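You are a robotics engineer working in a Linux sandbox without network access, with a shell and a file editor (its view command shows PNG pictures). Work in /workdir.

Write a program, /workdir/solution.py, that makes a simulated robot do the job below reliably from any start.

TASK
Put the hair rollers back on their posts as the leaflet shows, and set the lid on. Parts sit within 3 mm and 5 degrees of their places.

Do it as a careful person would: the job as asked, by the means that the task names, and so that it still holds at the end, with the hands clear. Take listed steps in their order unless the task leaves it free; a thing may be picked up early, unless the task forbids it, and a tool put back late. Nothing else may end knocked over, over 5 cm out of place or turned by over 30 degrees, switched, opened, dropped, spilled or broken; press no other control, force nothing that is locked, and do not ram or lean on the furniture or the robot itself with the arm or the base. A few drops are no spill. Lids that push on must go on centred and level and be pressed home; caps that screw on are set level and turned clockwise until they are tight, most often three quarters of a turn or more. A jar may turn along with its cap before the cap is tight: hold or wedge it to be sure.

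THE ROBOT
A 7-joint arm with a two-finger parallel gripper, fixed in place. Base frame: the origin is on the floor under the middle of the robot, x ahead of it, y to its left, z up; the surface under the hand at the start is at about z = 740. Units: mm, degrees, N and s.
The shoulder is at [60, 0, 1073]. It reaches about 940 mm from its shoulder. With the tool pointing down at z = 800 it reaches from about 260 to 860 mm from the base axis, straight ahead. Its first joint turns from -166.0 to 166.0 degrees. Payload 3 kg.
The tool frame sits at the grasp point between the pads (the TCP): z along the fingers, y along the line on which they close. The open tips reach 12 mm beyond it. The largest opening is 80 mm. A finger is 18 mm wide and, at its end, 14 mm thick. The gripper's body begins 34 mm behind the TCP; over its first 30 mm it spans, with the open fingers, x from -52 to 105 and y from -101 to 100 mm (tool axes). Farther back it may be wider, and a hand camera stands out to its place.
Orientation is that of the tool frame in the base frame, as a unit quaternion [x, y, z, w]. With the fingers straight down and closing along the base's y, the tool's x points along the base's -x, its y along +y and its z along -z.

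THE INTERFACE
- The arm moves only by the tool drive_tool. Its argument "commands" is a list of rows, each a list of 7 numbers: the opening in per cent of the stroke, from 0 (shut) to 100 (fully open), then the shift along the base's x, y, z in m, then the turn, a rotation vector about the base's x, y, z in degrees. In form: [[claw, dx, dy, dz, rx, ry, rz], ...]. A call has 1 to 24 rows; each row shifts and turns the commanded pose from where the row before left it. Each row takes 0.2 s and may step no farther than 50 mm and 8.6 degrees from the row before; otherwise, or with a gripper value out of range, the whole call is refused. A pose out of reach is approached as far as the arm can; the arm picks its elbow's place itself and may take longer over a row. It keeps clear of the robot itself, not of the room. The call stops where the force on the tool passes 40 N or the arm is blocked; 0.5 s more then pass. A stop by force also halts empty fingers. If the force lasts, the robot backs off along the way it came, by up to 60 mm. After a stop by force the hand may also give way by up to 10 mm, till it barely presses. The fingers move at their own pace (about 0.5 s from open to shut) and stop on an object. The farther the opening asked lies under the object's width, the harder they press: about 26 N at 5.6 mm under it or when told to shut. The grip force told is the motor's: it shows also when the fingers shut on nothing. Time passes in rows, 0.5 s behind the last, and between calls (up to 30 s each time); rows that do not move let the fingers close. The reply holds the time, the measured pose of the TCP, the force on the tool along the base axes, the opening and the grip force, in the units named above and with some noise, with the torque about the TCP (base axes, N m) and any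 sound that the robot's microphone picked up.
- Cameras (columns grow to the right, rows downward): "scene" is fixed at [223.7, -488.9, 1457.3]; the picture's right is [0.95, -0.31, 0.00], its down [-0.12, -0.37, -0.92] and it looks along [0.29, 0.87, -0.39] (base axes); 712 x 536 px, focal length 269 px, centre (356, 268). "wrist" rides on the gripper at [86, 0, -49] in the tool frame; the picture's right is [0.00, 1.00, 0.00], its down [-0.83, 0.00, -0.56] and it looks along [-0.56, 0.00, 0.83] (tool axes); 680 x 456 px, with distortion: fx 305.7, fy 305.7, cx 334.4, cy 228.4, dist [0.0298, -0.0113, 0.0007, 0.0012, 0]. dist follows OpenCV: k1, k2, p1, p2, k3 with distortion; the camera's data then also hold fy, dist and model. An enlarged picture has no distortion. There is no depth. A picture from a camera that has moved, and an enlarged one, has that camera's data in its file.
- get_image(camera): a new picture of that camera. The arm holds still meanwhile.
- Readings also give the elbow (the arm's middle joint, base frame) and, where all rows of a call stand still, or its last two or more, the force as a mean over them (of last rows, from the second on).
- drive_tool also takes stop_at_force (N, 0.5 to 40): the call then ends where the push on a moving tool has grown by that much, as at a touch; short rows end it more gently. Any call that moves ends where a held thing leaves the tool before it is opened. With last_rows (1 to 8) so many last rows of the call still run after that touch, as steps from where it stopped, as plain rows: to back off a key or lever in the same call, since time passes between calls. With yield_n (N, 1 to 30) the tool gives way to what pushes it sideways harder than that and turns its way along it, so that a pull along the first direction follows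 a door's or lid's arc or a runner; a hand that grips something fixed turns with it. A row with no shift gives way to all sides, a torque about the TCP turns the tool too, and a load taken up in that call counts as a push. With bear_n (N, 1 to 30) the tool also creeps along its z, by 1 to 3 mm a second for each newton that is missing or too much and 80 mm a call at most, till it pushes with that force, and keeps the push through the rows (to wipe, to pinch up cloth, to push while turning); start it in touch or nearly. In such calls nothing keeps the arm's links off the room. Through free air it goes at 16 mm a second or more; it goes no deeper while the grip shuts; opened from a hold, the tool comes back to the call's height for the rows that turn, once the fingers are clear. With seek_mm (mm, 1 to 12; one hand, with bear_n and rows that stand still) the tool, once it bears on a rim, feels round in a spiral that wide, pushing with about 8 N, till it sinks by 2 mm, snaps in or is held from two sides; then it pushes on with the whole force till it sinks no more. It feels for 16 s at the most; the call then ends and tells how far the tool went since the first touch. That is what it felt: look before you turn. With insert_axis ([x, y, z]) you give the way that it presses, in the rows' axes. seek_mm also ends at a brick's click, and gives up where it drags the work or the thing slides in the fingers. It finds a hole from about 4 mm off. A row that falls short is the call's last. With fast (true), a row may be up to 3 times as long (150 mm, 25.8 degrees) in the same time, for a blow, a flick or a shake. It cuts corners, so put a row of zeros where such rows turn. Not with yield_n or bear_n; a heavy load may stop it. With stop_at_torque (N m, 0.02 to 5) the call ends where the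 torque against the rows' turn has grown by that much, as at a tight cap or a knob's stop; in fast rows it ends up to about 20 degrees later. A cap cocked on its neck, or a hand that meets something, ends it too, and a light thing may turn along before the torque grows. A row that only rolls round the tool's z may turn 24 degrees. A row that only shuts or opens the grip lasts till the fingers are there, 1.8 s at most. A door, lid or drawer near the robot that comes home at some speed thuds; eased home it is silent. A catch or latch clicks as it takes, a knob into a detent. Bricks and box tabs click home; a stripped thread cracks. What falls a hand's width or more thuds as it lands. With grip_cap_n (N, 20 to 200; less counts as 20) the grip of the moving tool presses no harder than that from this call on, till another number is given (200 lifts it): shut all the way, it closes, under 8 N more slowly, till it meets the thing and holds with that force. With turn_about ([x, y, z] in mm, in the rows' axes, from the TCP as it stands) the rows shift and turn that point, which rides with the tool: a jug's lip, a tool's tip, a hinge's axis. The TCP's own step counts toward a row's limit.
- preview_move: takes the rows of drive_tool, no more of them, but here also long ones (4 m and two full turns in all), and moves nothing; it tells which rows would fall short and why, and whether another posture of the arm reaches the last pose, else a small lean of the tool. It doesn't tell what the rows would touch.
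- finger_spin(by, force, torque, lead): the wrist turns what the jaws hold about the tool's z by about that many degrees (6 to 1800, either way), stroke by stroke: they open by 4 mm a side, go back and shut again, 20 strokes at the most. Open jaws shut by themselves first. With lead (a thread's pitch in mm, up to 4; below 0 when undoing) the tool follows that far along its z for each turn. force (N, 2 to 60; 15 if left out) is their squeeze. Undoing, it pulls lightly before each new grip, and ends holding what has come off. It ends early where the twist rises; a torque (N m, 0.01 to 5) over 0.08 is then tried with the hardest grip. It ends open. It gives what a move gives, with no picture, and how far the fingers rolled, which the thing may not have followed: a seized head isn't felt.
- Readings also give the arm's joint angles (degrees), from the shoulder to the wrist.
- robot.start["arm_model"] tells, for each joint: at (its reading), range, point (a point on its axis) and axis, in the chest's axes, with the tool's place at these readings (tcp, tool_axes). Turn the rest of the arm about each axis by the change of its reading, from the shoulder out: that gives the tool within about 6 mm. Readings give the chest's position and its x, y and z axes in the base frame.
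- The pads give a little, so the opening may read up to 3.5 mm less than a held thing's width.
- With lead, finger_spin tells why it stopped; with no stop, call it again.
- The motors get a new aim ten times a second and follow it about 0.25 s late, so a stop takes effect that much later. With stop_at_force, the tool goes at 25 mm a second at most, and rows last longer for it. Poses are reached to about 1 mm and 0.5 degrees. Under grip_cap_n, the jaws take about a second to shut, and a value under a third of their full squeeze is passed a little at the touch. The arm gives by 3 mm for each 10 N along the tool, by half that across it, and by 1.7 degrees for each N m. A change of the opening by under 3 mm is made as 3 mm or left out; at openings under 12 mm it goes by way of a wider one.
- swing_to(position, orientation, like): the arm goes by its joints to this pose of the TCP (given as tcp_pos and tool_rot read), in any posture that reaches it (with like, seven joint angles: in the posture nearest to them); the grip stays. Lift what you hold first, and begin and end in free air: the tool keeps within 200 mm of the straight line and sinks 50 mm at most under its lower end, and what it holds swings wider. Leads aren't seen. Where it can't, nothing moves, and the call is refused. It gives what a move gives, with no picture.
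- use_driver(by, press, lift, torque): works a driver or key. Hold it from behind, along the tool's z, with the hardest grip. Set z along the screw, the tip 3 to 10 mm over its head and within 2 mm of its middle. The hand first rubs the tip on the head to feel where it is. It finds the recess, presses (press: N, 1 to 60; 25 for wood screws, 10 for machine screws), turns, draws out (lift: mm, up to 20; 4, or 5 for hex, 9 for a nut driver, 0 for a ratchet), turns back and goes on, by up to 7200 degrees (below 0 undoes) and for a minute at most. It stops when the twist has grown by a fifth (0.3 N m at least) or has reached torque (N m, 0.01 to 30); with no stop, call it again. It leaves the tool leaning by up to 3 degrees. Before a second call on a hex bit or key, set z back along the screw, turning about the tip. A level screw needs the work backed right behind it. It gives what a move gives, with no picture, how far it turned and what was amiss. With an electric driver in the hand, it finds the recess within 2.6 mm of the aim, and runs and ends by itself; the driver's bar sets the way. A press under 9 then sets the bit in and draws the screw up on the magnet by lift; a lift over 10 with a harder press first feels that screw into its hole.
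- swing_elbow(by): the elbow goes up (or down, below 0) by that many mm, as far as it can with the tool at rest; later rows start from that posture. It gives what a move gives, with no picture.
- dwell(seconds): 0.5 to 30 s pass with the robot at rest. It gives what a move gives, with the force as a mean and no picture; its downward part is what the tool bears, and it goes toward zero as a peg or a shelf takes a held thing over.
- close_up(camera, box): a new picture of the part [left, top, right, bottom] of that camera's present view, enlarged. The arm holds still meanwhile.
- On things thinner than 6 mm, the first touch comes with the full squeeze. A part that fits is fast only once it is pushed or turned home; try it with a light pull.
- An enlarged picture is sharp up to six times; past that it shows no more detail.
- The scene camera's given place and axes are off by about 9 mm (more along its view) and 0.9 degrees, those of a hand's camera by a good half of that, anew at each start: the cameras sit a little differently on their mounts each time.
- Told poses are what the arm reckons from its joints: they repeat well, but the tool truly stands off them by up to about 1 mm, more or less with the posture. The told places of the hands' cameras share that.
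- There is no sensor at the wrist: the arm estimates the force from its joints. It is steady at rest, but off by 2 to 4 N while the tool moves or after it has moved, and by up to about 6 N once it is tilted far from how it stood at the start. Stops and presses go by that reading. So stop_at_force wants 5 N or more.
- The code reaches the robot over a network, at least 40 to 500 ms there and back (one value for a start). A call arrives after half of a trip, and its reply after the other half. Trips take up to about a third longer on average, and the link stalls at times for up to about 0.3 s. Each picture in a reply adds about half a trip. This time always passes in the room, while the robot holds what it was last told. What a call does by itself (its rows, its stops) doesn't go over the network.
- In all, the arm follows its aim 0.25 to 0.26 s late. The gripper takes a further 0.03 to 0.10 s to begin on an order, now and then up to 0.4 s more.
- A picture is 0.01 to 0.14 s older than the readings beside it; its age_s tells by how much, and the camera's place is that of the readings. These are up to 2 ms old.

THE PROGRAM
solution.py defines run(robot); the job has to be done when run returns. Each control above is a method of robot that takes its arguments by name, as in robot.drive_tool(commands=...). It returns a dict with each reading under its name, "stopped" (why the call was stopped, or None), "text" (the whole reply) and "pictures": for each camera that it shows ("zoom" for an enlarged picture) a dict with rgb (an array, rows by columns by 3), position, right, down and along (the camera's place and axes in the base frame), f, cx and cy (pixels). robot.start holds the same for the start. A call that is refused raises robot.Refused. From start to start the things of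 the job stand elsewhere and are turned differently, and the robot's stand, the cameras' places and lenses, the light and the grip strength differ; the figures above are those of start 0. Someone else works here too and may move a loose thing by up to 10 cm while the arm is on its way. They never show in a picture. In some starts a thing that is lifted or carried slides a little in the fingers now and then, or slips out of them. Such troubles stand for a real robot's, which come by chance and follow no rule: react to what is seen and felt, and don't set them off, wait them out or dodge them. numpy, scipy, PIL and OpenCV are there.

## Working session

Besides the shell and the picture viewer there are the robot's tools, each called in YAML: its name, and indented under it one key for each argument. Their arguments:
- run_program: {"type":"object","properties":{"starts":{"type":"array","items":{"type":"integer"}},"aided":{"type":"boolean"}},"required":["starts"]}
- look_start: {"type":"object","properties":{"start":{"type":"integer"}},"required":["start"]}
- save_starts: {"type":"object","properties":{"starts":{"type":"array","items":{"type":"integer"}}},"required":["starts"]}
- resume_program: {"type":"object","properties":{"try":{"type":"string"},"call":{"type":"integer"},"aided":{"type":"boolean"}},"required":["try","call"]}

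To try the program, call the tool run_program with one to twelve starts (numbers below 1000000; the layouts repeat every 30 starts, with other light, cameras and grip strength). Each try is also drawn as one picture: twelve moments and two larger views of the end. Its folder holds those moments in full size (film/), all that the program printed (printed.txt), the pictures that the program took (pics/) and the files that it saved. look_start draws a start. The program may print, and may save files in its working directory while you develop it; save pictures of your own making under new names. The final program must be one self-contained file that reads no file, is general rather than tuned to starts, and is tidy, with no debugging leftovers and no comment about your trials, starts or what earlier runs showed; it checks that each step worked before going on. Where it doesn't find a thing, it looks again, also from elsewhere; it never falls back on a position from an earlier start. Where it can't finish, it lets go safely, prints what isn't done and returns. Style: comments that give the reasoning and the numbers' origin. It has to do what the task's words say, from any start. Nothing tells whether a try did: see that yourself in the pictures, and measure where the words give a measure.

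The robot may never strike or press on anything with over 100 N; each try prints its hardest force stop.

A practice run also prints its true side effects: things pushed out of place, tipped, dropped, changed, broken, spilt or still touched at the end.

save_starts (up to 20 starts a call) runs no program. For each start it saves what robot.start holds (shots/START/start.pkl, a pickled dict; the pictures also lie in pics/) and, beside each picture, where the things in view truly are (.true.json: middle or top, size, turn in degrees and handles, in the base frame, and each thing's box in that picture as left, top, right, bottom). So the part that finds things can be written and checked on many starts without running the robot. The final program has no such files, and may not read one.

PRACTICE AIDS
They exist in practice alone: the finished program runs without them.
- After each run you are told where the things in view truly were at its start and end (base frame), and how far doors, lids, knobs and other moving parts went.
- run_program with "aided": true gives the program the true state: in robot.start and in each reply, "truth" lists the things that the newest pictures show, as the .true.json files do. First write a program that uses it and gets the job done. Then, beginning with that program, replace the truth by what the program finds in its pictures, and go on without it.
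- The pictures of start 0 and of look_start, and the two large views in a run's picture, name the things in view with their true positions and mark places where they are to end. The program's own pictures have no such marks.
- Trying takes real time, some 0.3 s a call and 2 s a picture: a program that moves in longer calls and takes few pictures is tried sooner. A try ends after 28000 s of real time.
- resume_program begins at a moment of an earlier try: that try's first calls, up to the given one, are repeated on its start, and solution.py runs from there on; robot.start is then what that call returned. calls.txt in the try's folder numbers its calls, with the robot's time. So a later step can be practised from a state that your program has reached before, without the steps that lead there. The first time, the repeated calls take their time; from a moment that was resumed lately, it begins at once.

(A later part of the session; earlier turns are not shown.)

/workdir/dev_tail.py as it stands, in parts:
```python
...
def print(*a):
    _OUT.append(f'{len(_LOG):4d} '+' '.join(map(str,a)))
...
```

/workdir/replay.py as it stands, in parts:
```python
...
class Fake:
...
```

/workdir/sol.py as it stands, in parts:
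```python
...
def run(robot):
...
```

```bash
cd /workdir; sed -n 1,360p src/40_view.py
```

```text
# ---------------------------------------------------------------------------------
# Pictures
# ---------------------------------------------------------------------------------


class Camera:
    """What is learnt about one camera: its colour cast and how it really sits on its mount."""

    def __init__(self):
        self.drift = np.zeros(3)    # the part of the told place's error that stays put in the base frame
        self.error = np.zeros(6)    # the part that turns with the camera, as a nudge of the told pose
        self.gains = np.ones(3, np.float32)

    def balance(self, rgb):
        """Take the many nearly grey pixels (table, walls) to be grey."""
        pixels = rgb.reshape(-1, 3).astype(np.float32)
        high, low = pixels.max(1), pixels.min(1)
        grey = pixels[(high - low < 0.25 * high) & (high > np.median(high)) & (high < 245)]
        if len(grey):
            self.gains = 1 / np.median(grey / grey.mean(1, keepdims=True), axis=0)


def told_frame(picture):
    axes = np.column_stack([picture["right"], picture["down"], picture["along"]])
    return Frame(np.array(picture["position"], float), Rotation.from_matrix(axes).as_matrix())


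class View:
    """One picture with its geometry."""

    def __init__(self, picture, camera, tool=None):
        self.camera, self.tool = camera, tool
        self.told = told_frame(picture)
        self.rgb = picture["rgb"].astype(np.float32) * camera.gains
        self.grey = self.rgb.mean(2)
        self.redness = self.rgb[..., 0] - self.rgb[..., 2]      # all three kinds of roller are much bluer than the dot
        self.focal = np.array([picture["f"], picture.get("fy", picture["f"])])
        self.centre = np.array([picture["cx"], picture["cy"]]) - 0.5    # pixel indices count from a pixel's middle
        self.lens = np.array(picture.get("dist", np.zeros(5)), float)
        self.open = np.ones(self.grey.shape, np.float32)    # 0 where the hand or its load is in the way
        self.hue, self.saturation, self.value = cv2.split(cv2.cvtColor(self.rgb, cv2.COLOR_RGB2HSV))

    @property
    def frame(self):
        return Frame(self.told.origin - self.camera.drift, self.told.axes).nudged(self.camera.error)

    def distort(self, xy):
        k1, k2, p1, p2, k3 = self.lens
        x, y = xy[..., 0], xy[..., 1]
        r2 = np.minimum(x * x + y * y, 2.5)     # the lens model holds only about the field of view
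        radial = 1 + r2 * (k1 + r2 * (k2 + r2 * k3))
        return np.stack([x * radial + 2 * p1 * x * y + p2 * (r2 + 2 * x * x),
                         y * radial + p1 * (r2 + 2 * y * y) + 2 * p2 * x * y], -1)

    def project(self, points):
        local = self.frame.inner(points)
        xy = np.clip(local[..., :2] / np.maximum(local[..., 2:], 1e-3), -20, 20)
        return self.distort(xy) * self.focal + self.centre

    def rays(self, pixels):
        seen = (np.asarray(pixels, float) - self.centre) / self.focal
        xy = seen
        for _ in range(5):
            xy = xy + seen - self.distort(xy)
        return unit(np.concatenate([xy, np.ones_like(xy[..., :1])], -1) @ self.frame.axes.T)

    def on_level(self, pixels, z):
        rays, eye = self.rays(pixels), self.frame.origin
        return eye + rays * (z - eye[2]) / np.minimum(rays[..., 2:], -1e-3)

    def sample(self, image, points):
        """The image's values where the points appear; 0 outside the picture."""
        pixels = self.project(points).astype(np.float32)
        shape = pixels.shape[:-1]
        pixels = pixels.reshape(-1, shape[-1], 2)
        return cv2.remap(np.float32(image), pixels, None, cv2.INTER_LINEAR).reshape(shape)

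    def sees(self, points):
        return self.sample(self.open, np.atleast_2d(points)) > 0.99

    def shadow(self, points):
        """The pixels covered by the convex hull of the points."""
        mask = np.zeros(self.grey.shape, np.uint8)
        corners = np.round(self.project(points) * 8).astype(np.int32)
        cv2.fillConvexPoly(mask, cv2.convexHull(corners), 1, shift=3)
        return mask > 0

    def hide(self, points):
        self.open[self.shadow(points)] = 0

    def unmasked(self):
        view = copy(self)
        view.open = np.ones_like(self.open)
        return view

    def hide_fingers(self, width):
        """Mask the fingers, tips and shanks apart, with 3 mm to spare."""
        for side in (-1, 1):
            tip = lattice((-12, 12), (-1, 17), (-11, 13))
            shank = np.vstack([lattice((-13, 13), (4, 18), (-9,)), lattice((-14, 14), (2, 30), (-28, -38))])
            for part in (tip, shank):
                self.hide(self.tool.outer((part + [0, width / 2, 0]) * [1, side, 1]))

    def coloured(self, size):
        """The pixels that have a roller size's colour.

        Hues keep within about 6 degrees of their own. The dark deck and the lid share
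        the purple hue, but their saturation stays under 0.2.
        """
        off = np.abs(wrap(self.hue - size.hue))
        return (off < 15) & (self.saturation > (0.24 if size is SIZES[0] else 0.17)) & (self.value > 25)

    def any_roller(self):
        return np.any([self.coloured(size) for size in SIZES], axis=0)

    def tint(self, size):
        """How much of that colour each pixel has. Being linear, it keeps blurred edges in place."""
        pure = cv2.cvtColor(np.float32([[[size.hue, 1, 1]]]), cv2.COLOR_HSV2RGB)[0, 0]
        pure = unit(pure - pure.mean())
        aside = np.cross(pure, unit(np.ones(3))).astype(np.float32)
        return np.maximum(self.rgb @ pure - np.abs(self.rgb @ aside), 0)


def level_grid(centre, half, step):
    """A square of points on the level of centre; its first index runs along x."""
    ticks = np.arange(-half, half + step / 2, step)
    return centre + lattice(ticks, ticks, (0,)).reshape(len(ticks), len(ticks), 3)


def edge_offsets(view, image, points, outward, reach, least_step):
    """Look across an outline for the steepest fall of the image.

    Returns how far out from each point it lies, and whether it is a clear edge.
    """
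    ticks = np.linspace(-reach - 1, reach + 1, 61)
    lines = points[:, None] + ticks[:, None] * outward[:, None]
    pixel = np.linalg.norm(points.mean(0) - view.frame.origin) / view.focal[0]
    blur = max(0.7 * pixel / (ticks[1] - ticks[0]), 1)
    profile = view.sample(image, lines)
    fall = -gaussian_filter1d(profile, blur, axis=1, order=1, mode="nearest")
    best = np.clip(fall.argmax(1), 1, len(ticks) - 2)
    rows = np.arange(len(points))
    before, peak, after = (fall[rows, best + k] for k in (-1, 0, 1))
    between = np.clip(0.5 * (before - after) / np.minimum(before - 2 * peak + after, -1e-9), -1, 1)
    offsets = ticks[best] + between * (ticks[1] - ticks[0])
    step = peak * 4 * pixel / (ticks[1] - ticks[0])     # the camera spreads an edge over some four pixels
    return offsets, (step > least_step) & (np.abs(offsets) < reach) & view.sees(lines[:, ::15]).all(1)


def fit_outline(frame, traces, give, reaches, least_step):
    """Move a frame until a thing's outline lies on the edges in the pictures.

    Each trace is (view, image, outline). outline(eye) gives, in that frame and for a camera at
    eye, points of the outline, its direction there, and a vector to the side where the image is
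    lower. give is how far each of the six nudges is trusted to be off. Returns the frame and
    the share of the outline in sight that then lies on edges.
    """
    total = np.zeros(6)
    for reach in reaches:
        slopes, offsets, in_view = [], [], 0
        for view, image, outline in traces:
            eye = frame.inner(view.frame.origin)
            points, tangents, sides = outline(eye)
            outward = unit(np.cross(points - eye, tangents))
            outward *= np.sign(np.sum(outward * sides, 1, keepdims=True))
            offset, clear = edge_offsets(view, image, frame.outer(points), outward @ frame.axes.T, reach, least_step)
            slopes.append(np.hstack([outward, np.radians(np.cross(points, outward))])[clear])
            offsets.append(offset[clear])
            in_view += view.sees(frame.outer(points)).sum()
        slopes, offsets = np.vstack(slopes), np.concatenate(offsets)
        step, stiffness = np.zeros(6), 1 / np.square(give)
        for scale in (reach, reach / 2, reach / 4, reach / 6):     # stray edges count less and less
            weight = 1 / (1 + ((offsets - slopes @ step) / scale) ** 2) ** 2
            step = np.linalg.solve(slopes.T * weight @ slopes + np.diag(stiffness),
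                                   slopes.T @ (weight * offsets) - stiffness * total)
        frame, total = frame.nudged(step), total + step
    return frame, np.sum(np.abs(offsets) < reaches[-1] / 2) / max(in_view, 12)


def rectangle(half, count, corner):
    """Points along a level rectangle's sides, short of its corners, with tangents and outward normals."""
    points, normals = [], []
    for axis in (0, 1):
        for sign in (-1, 1):
            side, normal = np.zeros((count, 3)), np.zeros((count, 3))
            side[:, axis], normal[:, axis] = sign * half[axis], sign
            side[:, 1 - axis] = np.linspace(-1, 1, count) * (half[1 - axis] - corner)
            points.append(side)
            normals.append(normal)
    normals = np.vstack(normals)
    return np.vstack(points), np.cross(UP, normals), normals


def block_outline(half, low, high, count, corner):
    """The outline of a block from above: the foot of the sides that face the eye, else their top."""
    def outline(eye):
        points, tangents, normals = rectangle(half, count, corner)
        points[:, 2] = np.where(np.sum((eye - points) * normals, 1) > 0, low, high)
        return points, tangents, normals
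    return outline


# ---------------------------------------------------------------------------------
# The heater
# ---------------------------------------------------------------------------------


def spot_heater(view, centre, half, least):
    """Search a square of the table for a dark deck in a light rim. Returns a frame, or None.

    The match is 1 if all four sides are plain to see, and 0.5 at most if the posts hide one.
    """
    step = 4.0
    grid = level_grid(np.array([centre[0], centre[1], TABLE_GUESS + RIM_HEIGHT + 2]), half + 160, step)
    light = cv2.GaussianBlur(np.log(view.sample(view.grey, grid) + 8), (0, 0), 0.7)
    seen = np.float32(view.sees(grid))
    rim, _, normals = rectangle(DECK_HALF + 4, 9, 15)
    cells, pad = len(grid) - 80, 40

    def at(image, offset):
        i, j = np.round(offset[:2] / step).astype(int) + pad
        return image[i:i + cells, j:j + cells]

    best, found = 0.0, None
    for yaw in range(0, 180, 3):
        axes, sides = turn("z", yaw), np.zeros((4, cells, cells), np.float32)
        for number, (point, normal) in enumerate(zip(rim @ axes.T, normals @ axes.T)):
            inside = point - 14 * normal
            sides[number // 9] += np.clip(at(light, point) - at(light, inside), 0, 0.6) * at(seen, point) * at(seen, inside)
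        score = (sides.mean(0) + sides.min(0)) / (2 * 9 * 0.6)
        i, j = np.unravel_index(score.argmax(), score.shape)
        if score[i, j] > best:
            best, found = score[i, j], Frame.level([*grid[i + pad, j + pad, :2], TABLE_GUESS], yaw)
    return found if best > least else None


def fit_heater(heater, views, reaches, height_give=0.01):
    """Refine the heater's frame on the edge of its dark deck. Returns it and the share of the edge found."""
    outline = block_outline(DECK_HALF, RIM_HEIGHT, DECK_HEIGHT - 1, 20, 12)     # its upper edge is eased
    give = (10, 10, height_give, 1e-3, 1e-3, 5)
    return fit_outline(heater, [(view, -view.grey, outline) for view in views], give, reaches, 25)


def posts_fit(heater, views):
    """How well the pictures bear out this way round of the heater: a post's tip is lighter than all round it."""
    steps = []
    for view in views:
        for seat in seats(heater):
            tip = seat.foot + UP * (POST_HEIGHT - DECK_HEIGHT)
            points = tip + np.vstack([ring(1), ring(seat.size.post_radius + 2)])
            if view.sees(points).all():
                inside, around = np.log(view.sample(view.grey, points) + 8).reshape(2, -1)
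                steps.append(np.clip(inside.mean() - np.median(around), -0.3, 0.3))
    return np.sum(steps)


# ---------------------------------------------------------------------------------
# Rollers
# ---------------------------------------------------------------------------------


def find_dot(view, near):
    """The middle of a red dot on the level of a point within 3 mm of it, or None."""
    for _ in range(3):
        patch = level_grid(near, 8, 0.25)
        if not view.sees(patch).all():
            return None
        red, far = view.sample(view.redness, patch), np.linalg.norm(patch - near, axis=2)
        around, peak = np.median(red[(far > 6) & (far < 8)]), np.percentile(red[far < 4], 90)
        if peak < max(around + 15, 25):
            return None
        weight = np.clip(((red - around) / (peak - around) - 0.3) / 0.4, 0, 1) * (far < 6.5)
        near = np.tensordot(weight, patch, 2) / weight.sum()
    radius = np.sqrt(weight.sum() / np.pi) * 0.25
    return near if 0.65 < radius / DOT_RADIUS < 1.4 else None


def has_top(view, size, dot):
    """Whether a disc of that size's colour lies round the dot."""
    points = dot + np.vstack([ring(7), ring(size.radius - 3)])
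    # A lamp's glare can pale a top, so here the hue alone decides.
    fits = (np.abs(wrap(view.hue - size.hue)) < 20) & (view.saturation > 0.1)
    return view.sample(fits, points).mean() > 0.85


def upright_rollers(view, bench, foot_level):
    """The rollers that stand dot up with their feet on that level."""
    grid = level_grid(bench.site.outer([30, -60, foot_level + ROLLER_LENGTH]), 520, 1.5)
    red = view.sample(view.redness, grid)
    spots = cv2.GaussianBlur(red, (0, 0), 1.2) - cv2.GaussianBlur(red, (0, 0), 3.5)
    near = np.linalg.norm(grid - view.frame.origin, axis=2) < 480      # farther off a dot is under 4 pixels wide
    found = []
    for place in grid[(spots == maximum_filter(spots, 9)) & (spots > 6) & (red > 20) & near]:
        sizes = [size for size in SIZES if has_top(view, size, place)] if bench.on_table(place) else []
        dot = find_dot(view, place) if sizes else None
        if dot is not None:
            found.append(Roller(sizes[0], dot - UP * ROLLER_LENGTH / 2, UP))
    return found


def roller_outline(size):
    """A roller's outline in its own frame: an arc at each end and the body's two flanks."""
    def outline(eye):
        towards, graze = np.arctan2(eye[1], eye[0]), np.arccos(min(size.radius / np.hypot(*eye[:2]), 1))
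        points, tangents = [], []
        for end in (-1, 1):
            face_seen = end * unit(eye - UP * end * ROLLER_LENGTH / 2)[2] > 0.18    # a grazed face mirrors grey
            span = np.pi - graze if face_seen else graze
            angle = towards + np.pi * face_seen + np.linspace(-0.9, 0.9, 17) * span
            out = np.column_stack([np.cos(angle), np.sin(angle), 0 * angle])
            points.append(out * (size.radius - 0.2) + UP * end * (ROLLER_LENGTH / 2 - 0.2))    # its edges are eased
            tangents.append(np.cross(UP, out))
        for side in (-1, 1):
            out = np.tile([np.cos(towards + side * graze), np.sin(towards + side * graze), 0], (11, 1))
            points.append(out * (size.radius - RIB_DEPTH) + np.linspace(-17, 15, 11)[:, None] * UP)
            tangents.append(np.tile(UP, (11, 1)))
        points, tangents = np.vstack(points), np.vstack(tangents)
        rays, middle_ray = unit(points - eye), unit(-eye)
        # Seen from near the axis, the nearer end hides the thinner flanks.
        to_end = np.abs(np.sign(eye[2]) * (ROLLER_LENGTH / 2 - CAP_LENGTH) - points[:, 2])
        passing = to_end * np.hypot(rays[:, 0], rays[:, 1]) / np.maximum(np.abs(rays[:, 2]), 1e-6)
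        shown = (np.abs(tangents[:, 2]) < 0.5) | (np.hypot(passing, size.radius - RIB_DEPTH) > size.radius)
        return points[shown], tangents[shown], (rays - middle_ray * (rays @ middle_ray)[:, None])[shown]
    return outline


def fit_roller(roller, views, give, reaches):
    """Refine a roller on its coloured outline. Returns it and the share of the outline found."""
    traces = [(view, view.tint(roller.size), roller_outline(roller.size)) for view in views]
    frame, found = fit_outline(roller.frame(), traces, give, reaches, 10)
    return Roller(roller.size, frame.origin, frame.axes[:, 2], roller.top_known), found


def dot_outline(_eye):
    rim = ring(DOT_RADIUS, 16)
    return rim + UP * ROLLER_LENGTH / 2, np.cross(UP, rim), rim


def fit_held(held, view):
    """Where a roller (in the tool frame) now is in the fingers, and the share of its outline found.

    One picture shows only the direction in which each end lies. That is enough for the two ways
    in which a roller gives between the pads: it swings about them, and it slides along its axis.
    """
    def in_grip(outline):
        def placed(eye):
            points, tangents, sides = outline(own.inner(eye))
            return own.outer(points), tangents @ own.axes.T, sides @ own.axes.T
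        return placed

    endways = abs(held.axis[1]) > 0.7
    grip = Frame(np.zeros(3), turn("y", 0 if endways else np.degrees(np.arctan2(held.axis[0], held.axis[2]))))
    own = grip.inverse() @ held.frame()
    view = view.unmasked()      # the camera lies in the plane midway between the pads, so they hide none of it
    traces = [(view, view.tint(held.size), in_grip(roller_outline(held.size)))]
    if held.top_known and unit(CAMERA_IN_TOOL - held.top) @ held.axis > 0.2:
        traces.append((view, view.redness, in_grip(dot_outline)))
    give = (20 if endways else 0.3, 0.3, 20, 0.05, 40, 0.05)
    best, best_found = held, -1
    for slide, swing in lattice((0, -6, 6), (0, -10, 10, -22, 22)):
```

```bash
cd /workdir; sed -n 361,702p src/40_view.py
```

```text
        guess = (view.tool @ grip).nudged(np.array([0, 0, slide, 0, swing, 0]))
        moved, found = fit_outline(guess, traces, give, (4, 3, 2, 1.5, 1.5, 2), 6)
        if found > best_found + 0.1:    # small moves are the likelier, so a larger one has to fit clearly better
            best, best_found = held.moved(view.tool.inverse() @ moved @ grip.inverse()), found
        if best_found > 0.85:
            break
    return best, best_found


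def other_rollers(view, bench, known):
    """Rollers that lie or stand on their heads: coloured patches that the known ones leave unexplained."""
    spare = view.open > 0
    for roller in known:
        spare &= ~view.shadow(roller.rims(1.5))
    found = []
    for size in SIZES:
        mask = cv2.morphologyEx(np.uint8(view.coloured(size) & spare), cv2.MORPH_OPEN, np.ones((3, 3)))
        count, labels, stats, centres = cv2.connectedComponentsWithStats(mask)
        for label in range(1, count):
            middle = view.on_level(centres[label], bench.table + size.radius)
            distance = np.linalg.norm(middle - view.frame.origin)
            area = stats[label, cv2.CC_STAT_AREA] * (distance / view.focal[0]) ** 2
            if distance < 520 and area > 2.5 * size.radius ** 2 and bench.on_table(middle):
                roller = explain_patch(view, bench, size, (labels == label), centres[label], spare)
                if roller is not None:
                    found.append(roller)
    return found


def explain_patch(view, bench, size, blob, centre, spare):
    """The resting pose of a roller that covers a coloured patch best, or None."""
    guesses = []
    for floor in (0, DECK_HEIGHT):
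        for axis in [-UP, *ring(1, 24)[:12]]:
            height = floor + (ROLLER_LENGTH / 2 if axis[2] else size.radius)
            middle = view.on_level(centre, bench.table + height)
            if bench.over_heater(middle) == (floor > 0):
                guesses.append(Roller(size, middle, axis, top_known=False))

    def match(roller):
        shadow = view.shadow(roller.rims()) & spare
        return (shadow & blob).sum() / max((shadow | blob).sum(), 1)

    fits = []
    for guess in sorted(guesses, key=match)[-3:]:
        give = (15, 0.01, 15, 0.01, 15, 0.01) if guess.lying else (15, 15, 0.01, 0.01, 0.01, 0.01)
        roller, found = fit_roller(guess, [view], give, (9, 6, 4, 2.5, 2))
        fits.append((match(roller) + found / 2, roller))
    score, roller = max(fits, key=lambda fit: fit[0], default=(0, None))
    return roller if score > 1.0 and bench.on_table(roller.middle) else None


def evidence(views, size, bench, points):
    """For each point, how many pictures show a roller's colour there that no known one explains, less how many don't."""
    total = 0
    for view in views:
        vote = np.where(view.coloured(size), view.open, -view.open)
        for middle, _, radius, length in posts(bench.heater):
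            vote[view.shadow(middle + drum(radius + 1, length + 2)) & (vote < 0)] = 0
        for roller in bench.loose + bench.seated():
            vote[view.shadow(roller.rims(1.5)) & ((vote < 0) | (roller.size is size))] = 0
        total = total + view.sample(vote, points)
    return total


def block_grid(low, high, step):
    ticks = [np.arange(a, b, step) for a, b in zip(low, high)]
    return lattice(*ticks).reshape(*map(len, ticks), 3)


def stray_places(views, size, bench):
    """The few places where the pictures best agree that a roller is which isn't yet known."""
    grid = bench.site.outer(block_grid((TABLE_FRONT_X, NEIGHBOUR_Y - 200, 12), (BACK_WALL_X, SIDE_WALL_Y, 140), 7))
    field = gaussian_filter(evidence(views, size, bench, grid), 0.7)
    field -= 0.002 * (grid[..., 2] - bench.table)       # along a single sight line, the lowest place is the likeliest
    peaks = (field == maximum_filter(field, 9)) & (field > 0.5)
    places = grid[peaks][np.argsort(-field[peaks])]
    return list(places[bench.distance(places, ["posts", "collars"]) > 5][:3])      # this rules out those printed on the leaflet


def fit_anyhow(views, size, bench, near):
    """A roller near a point, however it leans or is perched, from pictures taken from several sides; or None."""
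    step, pad = 3.0, 13
    grid = block_grid((*near[:2] - 100, bench.table - 30), (*near[:2] + 100, bench.table + 190), step)
    field = np.where(grid[..., 2] > bench.table, evidence(views, size, bench, grid) / len(views), -1)
    rank = gaussian_filter(field, 2) - 0.002 * np.linalg.norm(grid - near, axis=-1)
    rank = rank[pad:-pad, pad:-pad, pad:-pad]
    middles = np.column_stack(np.unravel_index(np.argsort(-rank, axis=None)[:900], rank.shape)) + pad

    def filled(cells):
        cells = np.clip(np.round(cells).astype(int), 0, np.array(field.shape) - 1)
        return field[cells[..., 0], cells[..., 1], cells[..., 2]].mean(-1)

    hull, guesses = drum(size.radius - 3, ROLLER_LENGTH - 5, 4), []
    for rise in np.radians((0, 15, 30, 45, 60, 75, 90)):
        for axis in ring(np.cos(rise), max(round(24 * np.cos(rise)), 1)) + np.sin(rise) * UP:
            scores = filled(middles[:, None] + Roller(size, np.zeros(3), axis).frame().outer(hull) / step)
            guesses.append((scores.max(), Roller(size, grid[tuple(middles[scores.argmax()])], axis, top_known=False)))
    fits = []
    for _, guess in sorted(guesses, key=lambda guess: -guess[0])[:6]:
        roller, found = fit_roller(guess, views, (8, 8, 8, 15, 15, 0.01), (6, 4, 3, 2, 2, 1.5))
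        fits.append((found, filled((roller.frame().outer(hull) - grid[0, 0, 0]) / step), roller))
    found, share, roller = max(fits, key=lambda fit: fit[0] + fit[1])
    print("  anyhow", size.name, roller.middle.round(1), roller.axis.round(2), round(found, 2), round(share, 2))
    apart = bench.distance(roller.middle[None], ["posts", "collars"])[0] > 5   # it may lie over or between those
    return roller if found > 0.3 and share > 0.25 and apart else None


def standing_rollers(view, bench):
    """The loose rollers that stand dot up, on the table or the deck.

    A sight line to a dot crosses both levels. Where both would do, the outline's size decides.
    """
    found = []
    for low in upright_rollers(view, bench, 0):
        high = Roller(low.size, view.on_level(view.project(low.top), low.top[2] + DECK_HEIGHT) - UP * ROLLER_LENGTH / 2, UP)
        if any(np.linalg.norm(high.middle - seat.middle) < 8 for seat in bench.seated()):
            continue
        options = [roller for roller in (low, high) if bench.over_heater(roller.middle) == (roller is high)]
        if len(options) == 2:
            options = [max(options, key=lambda roller: fit_roller(roller, [view], np.full(6, 0.1), (2.5,))[1])]
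        found += [roller for roller in options if confirmed(view, roller)]
    return found


def rollers_in(view, bench, hidden=()):
    """The loose rollers that a picture shows, but for the hidden ones, which are better known already."""
    standing = standing_rollers(view, bench)
    for known in hidden:
        if known.examined:      # the dot of one that leans or is perched would be taken for a standing roller's
            shadow = view.shadow(known.rims())
            standing = [one for one in standing if one.size is not known.size or view.sample(shadow, one.top[None])[0] < 0.5]
    return standing + other_rollers(view, bench, [*standing, *hidden, *bench.seated()])


def confirmed(view, roller):
    """Whether the roller's colour fills the place where its whole body should appear."""
    points = roller.middle + np.linspace(-22, 22, 7)[:, None] * roller.axis
    points = points[view.sees(points)]
    return not len(points) or view.sample(view.any_roller(), points).mean() > 0.4


def calibrate(camera, views, bench):
    """Find how the hand camera really sits from the same dots in several views.

    Returns the dots' positions and the median miss in mm.
    """
    dots, sightings = [], []
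    for view in views:
        for roller in upright_rollers(view, bench, 0) + upright_rollers(view, bench, DECK_HEIGHT):
            if bench.over_heater(roller.top) != (roller.top[2] > bench.table + ROLLER_LENGTH + 10):
                continue
            # Before calibration a dot is up to 12 mm off; like rollers stand farther apart than 30.
            same = [n for n, dot in enumerate(dots) if np.linalg.norm(dot - roller.top) < 18]
            if not same:
                dots.append(roller.top)
            sightings.append((view, same[0] if same else len(dots) - 1, view.project(roller.top)))
    often = [n for n in range(len(dots)) if sum(number == n for _, number, _ in sightings) >= 3]
    if len(often) < 4:
        return [], np.inf
    groups = [(view, [often.index(n) for v, n, _ in sightings if v is view and n in often],
               np.array([pixel for v, n, pixel in sightings if v is view and n in often])) for view in views]

    def misses(values):
        camera.error, places = values[:6], values[6:].reshape(-1, 3)
        across = [np.cross(places[numbers] - view.frame.origin, view.rays(pixels))
                  for view, numbers, pixels in groups if numbers]
        # Views from above tell the height poorly. The task's figures for it and for the mount count as weak measures.
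        return np.r_[np.vstack(across).ravel(), 0.25 * (places - guesses)[:, 2], 0.1 * values[:6] / np.repeat([5, 0.5], 3)]

    guesses = np.array([dots[n] for n in often])
    fit = least_squares(misses, np.r_[camera.error, guesses.ravel()], loss="cauchy", f_scale=0.5)
    camera.error = fit.x[:6]
    return fit.x[6:].reshape(-1, 3), np.median(np.linalg.norm(fit.fun[:-6 - len(often)].reshape(-1, 3), axis=1))


def end_mark(view, roller):
    """+1 if the picture shows that the dot is at the roller's supposed top, -1 if at its foot, else 0."""
    frame = roller.frame()
    eye = frame.inner(view.frame.origin)
    end = np.sign(eye[2])
    face = UP * end * ROLLER_LENGTH / 2
    middle = frame.outer(face + np.vstack([ring(0.7, 6), ring(1.5, 8)]))
    brim = frame.outer(face + ring(roller.size.radius - 3))
    if end * unit(eye - face)[2] < 0.45 or not view.sees(brim).all():
        return 0
    if view.sample(view.coloured(roller.size), brim).mean() < 0.7:      # something else is in front of it
        return 0
    inner, outer = (np.array([np.median(view.sample(view.rgb[..., k], points)) for k in range(3)])
                    for points in (middle, brim))
    # The dot is as red as any roller or redder, with little blue; the hole is a darker shade of the roller.
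    if inner[0] > 0.72 * outer[0] and inner[0] > 1.9 * inner[2]:
        return int(end)
    return -int(end) if inner.sum() < 0.72 * outer.sum() and inner[0] < 0.72 * outer[0] else 0


# ---------------------------------------------------------------------------------
# The leaflet and the lid. Both are found by their cream colour on a bluish grey ground.
# ---------------------------------------------------------------------------------


def creaminess(view):
    return view.grey + 3 * view.redness


def leaflet_outline(_eye=None):
    points, tangents, normals = rectangle((LEAFLET_LENGTH / 2, LEAFLET_HALF_WIDTH), 20, 8)
    upright = np.array([[0, 0, 1], [0, 1, 0], [1, 0, 0]])
    return points @ upright + UP * LEAFLET_LENGTH / 2, tangents @ upright, normals @ upright


def find_leaflet(view, bench):
    """The leaflet's frame, searched for behind the heater, or None."""
    image = np.minimum(creaminess(view), 1.1 * np.percentile(creaminess(view), 90))
    points, _, normals = leaflet_outline()
    places = [bench.leaning(LEAFLET_NEAR_X + x, y) for x, y in lattice(np.arange(-80, 81, 5), np.arange(-170, 171, 5))]
    inside, outside = (np.array([place.outer(points + by * normals) for place in places]) for by in (-4, 5))
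    steps = np.clip(view.sample(image, inside) - view.sample(image, outside), -40, 40)
    best = places[np.sum(steps * view.sees(inside) * view.sees(outside), axis=1).argmax()]
    leaflet, found = fit_outline(best, [(view, image, leaflet_outline)], (6, 10, 2, 0.2, 2, 2), (7, 5, 4), 12)
    return leaflet if found > 0.4 else None


def yellowness(view):
    """In light and shade alike this is about 18 on the lid's handle and 0 on the lid round it.

    Blue is capped so that a handle which a lamp burns out to white still counts.
    """
    return view.rgb[..., :2].mean(2) - np.minimum(view.rgb[..., 2], 235)


def handle_outline(eye):
    """The outline of a rounded block: those edges of its core that the sight lines graze, moved out."""
    core, points, tangents, sides = HANDLE_HALF - HANDLE_ROUNDING, [], [], []
    for along in np.eye(3):
        for a, b in lattice((-1, 1), (-1, 1)):
            side = a * np.roll(along, 1) + b * np.roll(along, 2)
            edge = core * (side + np.linspace(-0.85, 0.85, 12)[:, None] * along)
            out = unit(np.cross(edge[0] - eye, along))
            out *= np.sign(out @ side)
            if (out * side >= 0).all():
                points.append(edge + HANDLE_ROUNDING * out)
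                tangents.append(np.tile(along, (12, 1)))
                sides.append(np.tile(out, (12, 1)))
    return np.vstack(points), np.vstack(tangents), np.vstack(sides)


def fit_lid(lid, views, give, reaches):
    """Refine the clear lid's frame on its opaque handle. Returns it and the share of the outline found."""
    traces = [(view, yellowness(view), handle_outline) for view in views]
    handle, found = fit_outline(lid.raised(HANDLE_LEVEL), traces, give, reaches, 5)
    return handle.raised(-HANDLE_LEVEL), found


def spot_lid(view, bench):
    """Where one picture shows the lid, taking it to be level, or None."""
    yellow = cv2.GaussianBlur(yellowness(view), (0, 0), 1) * (view.saturation < 0.35) * view.open
    corners = lattice(*((HANDLE_HALF - 1.3)[:, None] * [-1, 1])) + HANDLE_LEVEL * UP

    def match(lid, blob):
        shadow = view.shadow(lid.outer(corners))
        return (shadow & blob).sum() / (shadow | blob).sum()

    best, found = 0.72, None
    for least in (8, 12):
        mask = cv2.morphologyEx(np.uint8(yellow > least), cv2.MORPH_OPEN, np.ones((5, 5)))
        count, labels, stats, centres = cv2.connectedComponentsWithStats(mask)
        # It stands on the table or the heater, or has come to rest on the rollers.
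        for label, floor in lattice(np.arange(1, count), np.arange(0, 106, 17.5)):
            label = int(label)
            middle = view.on_level(centres[label], bench.table + floor + HANDLE_LEVEL)
            area = stats[label, cv2.CC_STAT_AREA] * (np.linalg.norm(middle - view.frame.origin) / view.focal[0]) ** 2
            borne = floor == 0 or np.linalg.norm((middle - bench.heater.origin)[:2]) < 200
            # A long face is 1200 mm2, and the others add to that.
            if 900 < area < 2800 and borne and all(map(bench.on_table, middle + ring(LID_HALF[1] - 15, 8))):
                blob = labels == label
                for yaw in range(0, 180, 10):
                    lid = Frame.level(middle - HANDLE_LEVEL * UP, yaw)
                    if match(lid, blob) > best:
                        best, found = match(lid, blob), lid
    return found and fit_lid(found, [view], (10, 10, 0.01, 1e-3, 1e-3, 5), (4, 3, 2))[0]


def measure_lid(views, bench):
    """The lid's frame, however it is tilted, from pictures taken from several sides; or None."""
    sightings = [(view, lid) for view in views for lid in [spot_lid(view, bench)] if lid]
    if len(sightings) < 2:
        return None
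    eyes = np.array([view.frame.origin for view, _ in sightings])
    rays = unit(np.array([lid.outer(HANDLE_LEVEL * UP) for _, lid in sightings]) - eyes)
    middle = least_squares(lambda point: np.cross(point - eyes, rays).ravel(), eyes[0] + 200 * rays[0]).x
    handle = Frame(middle, sightings[0][1].axes)
    guesses = [handle.nudged(np.r_[0, 0, 0, tilt]).raised(-HANDLE_LEVEL) for tilt in lattice((0, -20, 20), (0, -15, 15), (0,))]
    fits = [fit_lid(guess, views, (10, 10, 10, 5, 10, 10), (6, 4, 3, 2, 1.5, 1.2)) for guess in guesses]
    lid, found = max(fits, key=lambda fit: fit[1] + 0.5 * fit[0].axes[2, 2])
    # So narrow a handle shows a tilt only to a few degrees; a smaller one is taken to be none.
    if angle_between(lid.axes[:, 2], UP) < 6:
        level = Frame.level(lid.outer(HANDLE_LEVEL * UP) - HANDLE_LEVEL * UP, lid.yaw)
        lid, found = fit_lid(level, views, (10, 10, 10, 1e-3, 1e-3, 10), (2, 1.5, 1.2))
    return lid if found > 0.5 else None


def is_seated(view, seat):
    """Whether the picture shows a dot of the right roller where it is when the roller is home."""
    dot = find_dot(view, seat.top)
    return dot is not None and np.linalg.norm(dot - seat.top) < 3 and has_top(view, seat.size, dot)


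def is_empty(view, seat):
    """Whether the picture looks right through the place where a seated roller's top would be."""
    points = seat.top + ring(7)
    return view.sees(points).all() and view.sample(view.any_roller(), points).mean() < 0.3


def in_each_other(a, b):
    spine = a.middle + np.linspace(-20, 20, 5)[:, None] * a.axis
    return rod_distance(spine, b.middle, b.axis, b.size.radius, ROLLER_LENGTH).min() < a.size.radius / 2


def same_roller(roller, others):
    """The one of the others that is this roller, unmoved but for errors of measurement, or None."""
    return next((other for other in others if other.size is roller.size and abs(other.axis @ roller.axis) > 0.97
                 and np.linalg.norm(other.middle - roller.middle) < 8), None)


def in_sight(view, points, roller, bench):
    """Which of a roller's points are in the picture, near enough, and not behind something else."""
    eye = view.frame.origin
    lines = points[:, None] + np.linspace(0.03, 0.6, 40)[:, None] * (eye - points[:, None])
    free = bench.distance(lines, [roller]).min(axis=1) > 1
    return view.sees(points) & free & (np.linalg.norm(points - eye, axis=1) < 520)


def denied(views, roller, bench):
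    """Whether most pictures with a free sight of its place show no such colour there."""
    spine = roller.middle + np.linspace(-20, 20, 5)[:, None] * roller.axis
    votes = []
    for view in views:
        free = in_sight(view, spine, roller, bench)
        if free.sum() >= 3:
            votes.append(view.sample(view.coloured(roller.size), spine[free]).mean() < 0.5)
    return len(votes) > 0 and np.mean(votes) > 0.5
```

```bash
cd /workdir; cat t_rep.py; cat dev_tail.py; cat mont.py; ls runs/044_start229 | head; ls runs/044_start229/pics | head -8; ls runs/044_start229/pics | wc -l
```

```text
import sys,replay,numpy as np
np.set_printoptions(suppress=True,linewidth=170)
import sol
from sol import *
def job_of(run):
    """a Job whose moves are skipped and whose looks give the log's pictures in turn"""
    r=replay.Fake(run); j=Job(r); arm=j.arm; look=arm.look
    def nxt():
        while r.log[r.n][0]!='get_image':
            if 'tcp_pos' in r.log[r.n][2]: arm.note(r.log[r.n][2])
            r.n+=1
        return look()
    arm.look=nxt; j.travel=lambda goal:None; arm.move=lambda *a,**k:None
    return j,r
def job_after_setup(run):
    j,r=job_of(run); j.set_up(); return j,r
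def show(b): print([(r.size.name[0],r.middle.round().tolist(),r.axis.round(1).tolist() if not r.upright else 'up',r.top_known) for r in b.loose])
def draw(view,pts,col=(0,255,0),im=None,k=2):
    if im is None: im=cv2.resize(np.clip(view.rgb,0,255).astype(np.uint8)[...,::-1],None,fx=k,fy=k,interpolation=cv2.INTER_CUBIC)
    for p in (view.project(pts)+0.5)*k-0.5: cv2.circle(im,tuple(np.round(p*8).astype(int)),8,col,-1,cv2.LINE_AA,3)
    return im


# ---- dev recorder
import pickle as _pk, traceback as _tb, builtins as _bi, time as _tm
_LOG=[]; _OUT=[]
def print(*a):
    _OUT.append(f'{len(_LOG):4d} '+' '.join(map(str,a)))
class _Rec:
    def __init__(s, robot):
        s.r=robot; s.start=robot.start; s.Refused=robot.Refused; s.log=_LOG
    def __getattr__(s, name):
        f=getattr(s.r,name)
        def call(**kw):
            if len(_LOG)>_MAX_CALLS: raise RuntimeError('dev call limit')
            out=f(**kw); o=dict(out); o['pictures']={c:{k:v for k,v in p.items() if k!='rgb'} for c,p in out.get('pictures',{}).items()}
            s.log.append((name,kw,o))
            if out.get('stopped') and 'as much as was asked' not in out['stopped']: print(f'   [stopped: {out["stopped"][:90]}]')
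            if 'sound' in out['text']: print('   [',[l for l in out['text'].split('\n') if 'sound' in l],']')
            return out
        return call
_MAX_CALLS=1500
def _wrap(body):
    def run(robot):
        rec=_Rec(robot); t=_tm.time()
        try: body(rec)
        except Exception: _OUT.append(_tb.format_exc()); _bi.print(_tb.format_exc()[-300:])
        finally:
            st=dict(robot.start); st['pictures']={c:{k:v for k,v in p.items() if k!='rgb'} for c,p in st.get('pictures',{}).items()}
            _pk.dump((st,rec.log),open('log.pkl','wb')); open('out.txt','w').write('\n'.join(_OUT)+'\n')
            _bi.print(round(_tm.time()-t),'s;',' | '.join(l[:70] for l in _OUT if 'Setback' in l or l[5:6].isupper()))
    return run
if 'run' in globals(): run=_wrap(run)
import sys, cv2, numpy as np
# usage: mont.py out cols scale files...
out,cols,sc=sys.argv[1],int(sys.argv[2]),float(sys.argv[3])
ims=[cv2.imread(f) for f in sys.argv[4:]]
H=max(i.shape[0] for i in ims); W=max(i.shape[1] for i in ims)
T=[]
for f,i in zip(sys.argv[4:],ims):
    c=np.zeros((H,W,3),np.uint8); c[:i.shape[0],:i.shape[1]]=i
    c=cv2.resize(c,None,fx=sc,fy=sc,interpolation=cv2.INTER_AREA)
    cv2.putText(c,f.split('/')[-1][:-4],(3,14),0,0.45,(0,255,255),1)
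    T.append(c)
while len(T)%cols: T.append(np.zeros_like(T[0]))
cv2.imwrite(out,np.vstack([np.hstack(T[i:i+cols]) for i in range(0,len(T),cols)]))
calls.txt
film
film.png
log.pkl
out.txt
pics
printed.txt
solution.py
000_scene.json
000_scene.png
000_wrist.json
000_wrist.png
003_wrist.json
003_wrist.png
007_wrist.json
007_wrist.png
466
```

```bash
cd /workdir; fs=""; for s in 234 235 236 237 238 217 233 229; do f=$(ls runs/044_start$s/pics/*_wrist.png | sed -n 3p); cp $f v/leaf_$s.png; fs="$fs v/leaf_$s.png"; done; python3 mont.py v/leafs.png 3 0.9 $fs; cat replay.py; sed -n 292,330p runs/044_start229/calls.txt | cut -c1-100
```

```text
import pickle, cv2, numpy as np, glob
class End(Exception): pass
def load(run):
    st,log=pickle.load(open(f'runs/{run}/log.pkl','rb'))
    files=sorted(glob.glob(f'runs/{run}/pics/*.png'),key=lambda f:(int(f.split('/')[-1].split('_')[0]),f))
    for c,p in st['pictures'].items():
        p['file']=f'runs/{run}/pics/000_{c}.png'; p['rgb']=cv2.imread(p['file'])[...,::-1].copy()
    files=[f for f in files if '/000_' not in f]
    for nm,k,o in log:
        for c,p in o['pictures'].items(): p['file']=files.pop(0)
    return st,log
def full(p): return dict(p,rgb=cv2.imread(p['file'])[...,::-1].copy())
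class Fake:
    Refused=type('Refused',(Exception,),{})
    def __init__(s,run,stop=None): s.run=run; s.start,s.log=load(run); s.n=0; s.stop=stop or len(s.log)
    def __getattr__(s,name):
        def call(**kw):
            if s.n>=s.stop: raise End('log over')
            nm,k,o=s.log[s.n]; s.n+=1
            if nm!=name: raise End(f'call {s.n}: {nm} logged, {name} asked')
            o=dict(o); o['pictures']={c:full(p) for c,p in o['pictures'].items()}
            return o
        return call
def views(run,arm,only=None):
    """all wrist pictures of a run as {call number: View}"""
    st,log=load(run); out={}
    for n,(nm,k,o) in enumerate(log,1):
        if 'gripper_width' in o: arm.note(o)
        for c,p in o['pictures'].items():
            if only is None or n in only: out[n]=arm.view(full(p)); out[n].file=p['file']
    return out
292 457.6 s drive_tool
293 457.6 s get_image
294 457.8 s preview_move
295 462.0 s drive_tool
296 462.1 s get_image
297 465.7 s preview_move
298 471.1 s drive_tool
299 472.7 s drive_tool
300 472.8 s get_image
301 473.0 s preview_move
302 476.8 s drive_tool
303 476.9 s get_image
304 477.1 s preview_move
305 482.4 s drive_tool
306 483.8 s drive_tool
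307 483.9 s get_image
308 484.4 s preview_move
309 488.4 s drive_tool
310 488.5 s get_image
311 488.7 s preview_move
312 492.5 s drive_tool
313 492.5 s get_image
314 492.7 s preview_move
315 498.1 s drive_tool
316 499.3 s drive_tool
317 499.4 s get_image
318 499.9 s preview_move
319 503.6 s drive_tool
320 503.7 s get_image
321 503.9 s preview_move
322 507.7 s drive_tool
323 507.8 s get_image
324 508.0 s preview_move
325 513.4 s drive_tool
326 514.5 s drive_tool
327 514.6 s get_image
328 515.1 s preview_move
329 518.5 s drive_tool
330 518.6 s get_image
```

View /workdir/v/leafs.png

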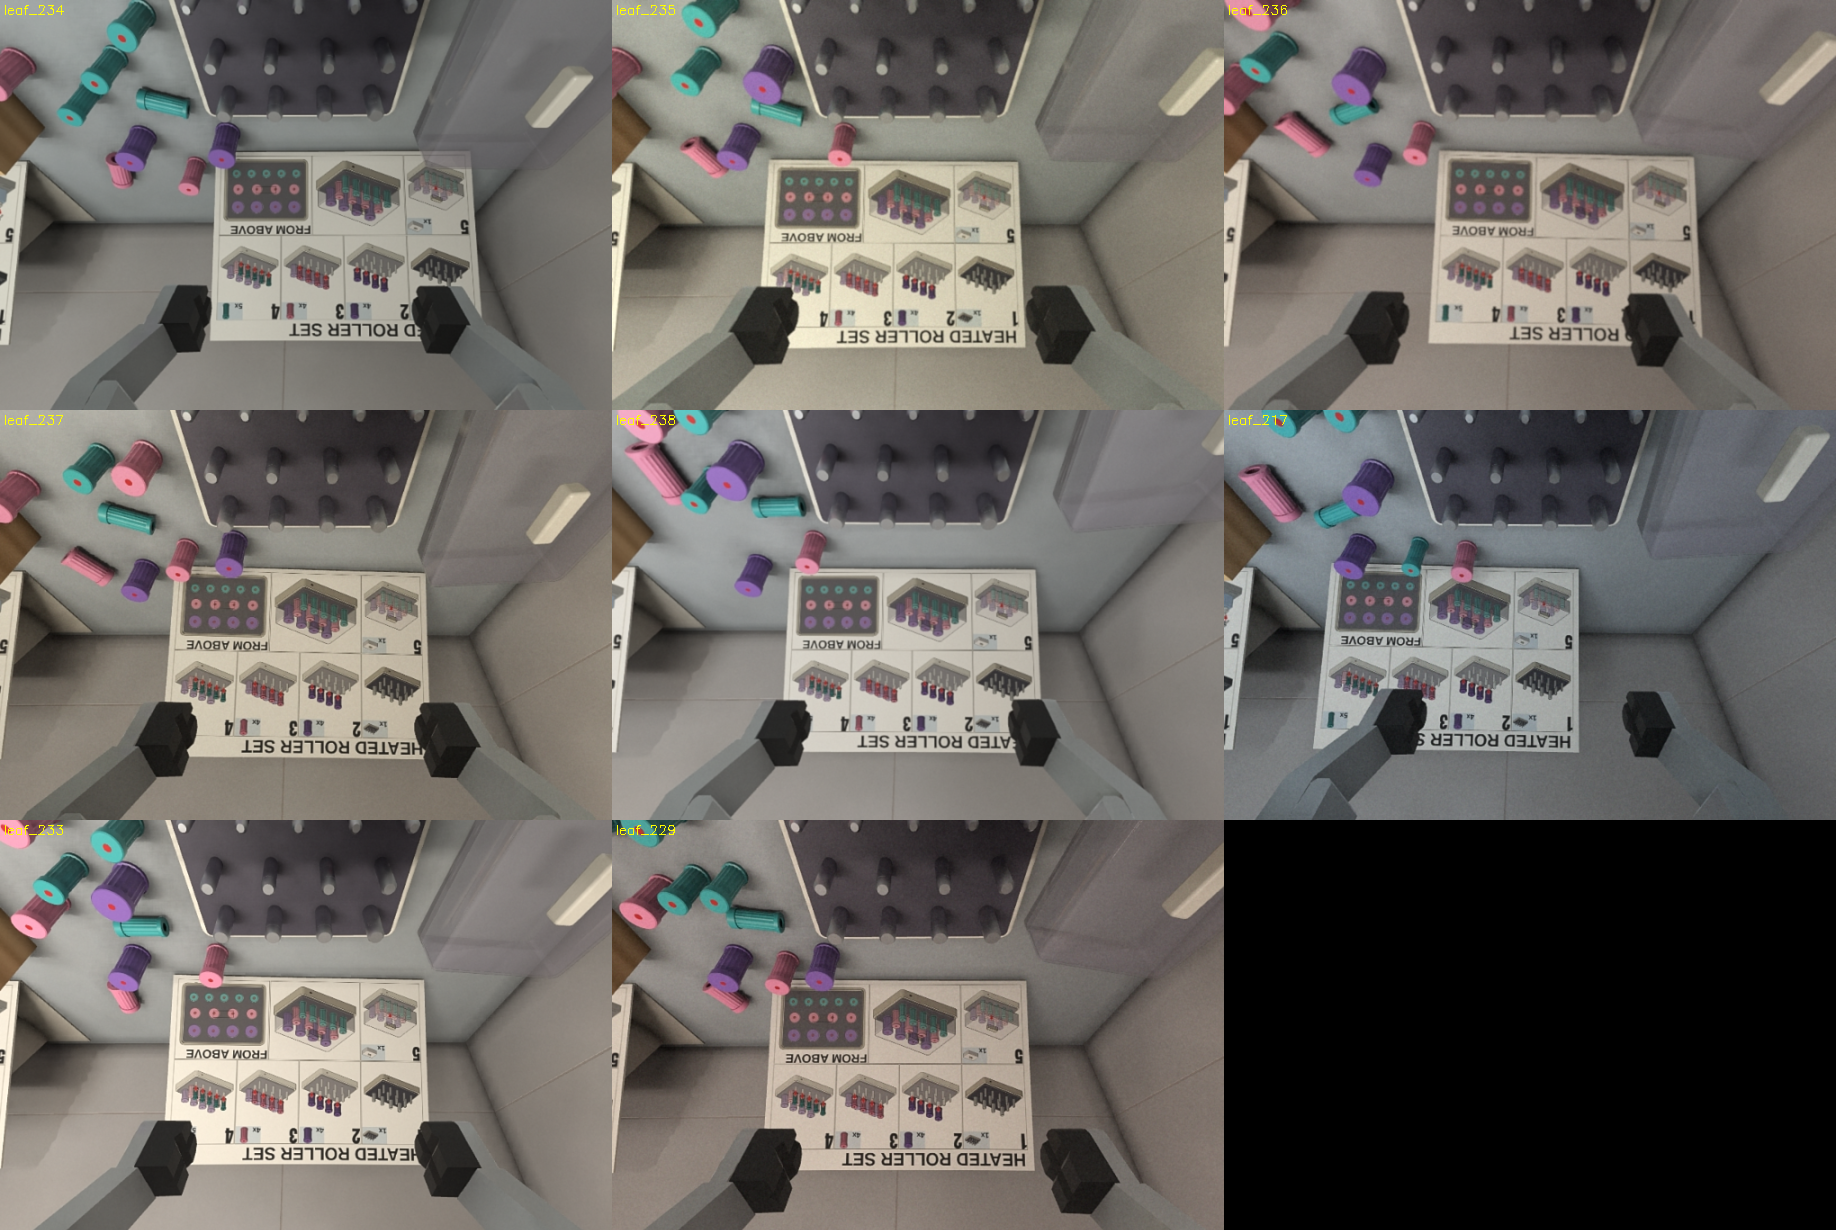

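```bash
cd /workdir; cat > t_tmp.py <<'E'
import sol, replay, numpy as np, pickle, copy
np.set_printoptions(suppress=True,linewidth=170)
r=replay.Fake('044_start229',stop=330)
orig=sol.fit_anyhow; keep=[]
def fa(views,size,bench,near):
    out=orig(views,size,bench,near)
    print('   call',r.n,'near',near.round(),'->',out and out.middle.round())
    if r.n==327 and out:
        again=orig(views,size,bench,out.middle); print('   again',again and again.middle.round())
    return out
sol.fit_anyhow=fa
try: sol.run(r)
except replay.End as e: print('end',e)
E
time python3 t_tmp.py 2>&1 | tail -14 | cut -c1-170
```

```text
   call 257 near [854. 111. 755.] -> [854. 111. 755.]
  stock [0, 1, 2, 3, 4] [('s', [713.0, 226.0, 752.0], [-0.1, -1.0, -0.0], True), ('m', [776.0, 129.0, 755.0], [0.2, -1.0, -0.0], True), ('m', [854.0, 111.0, 755.0], [0.9,
 take medium [677. 131. 771.] [0. 0. 1.] True [677. 131. 794. -53.   0.   0.] 1
Setback: the arm did not get where it was sent (stopped in row 5: the held thing left the tool; the commanded pose is now the measured one)
  refit [ 0.1 -0.1 -0. ] 0.0 0.78
  anyhow small [713.4 225.6 752. ] [-0.12 -0.99 -0.  ] 0.94 0.99
   call 307 near [713. 226. 752.] -> [713. 226. 752.]
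  anyhow medium [776.  129.3 755.1] [ 0.21 -0.98 -0.  ] 0.96 1.0
   call 317 near [710. 158. 755.] -> [776. 129. 755.]
  anyhow medium [838.  104.3 755. ] [-0.93 -0.37  0.01] 0.39 0.55
   call 327 near [776. 129. 755.] -> [838. 104. 755.]
  anyhow medium [854.  110.8 755. ] [0.92 0.38 0.02] 0.99 1.0
   again [854. 111. 755.]
end log over
real	1m12.432s
user	1m11.250s
sys	0m0.882s
```

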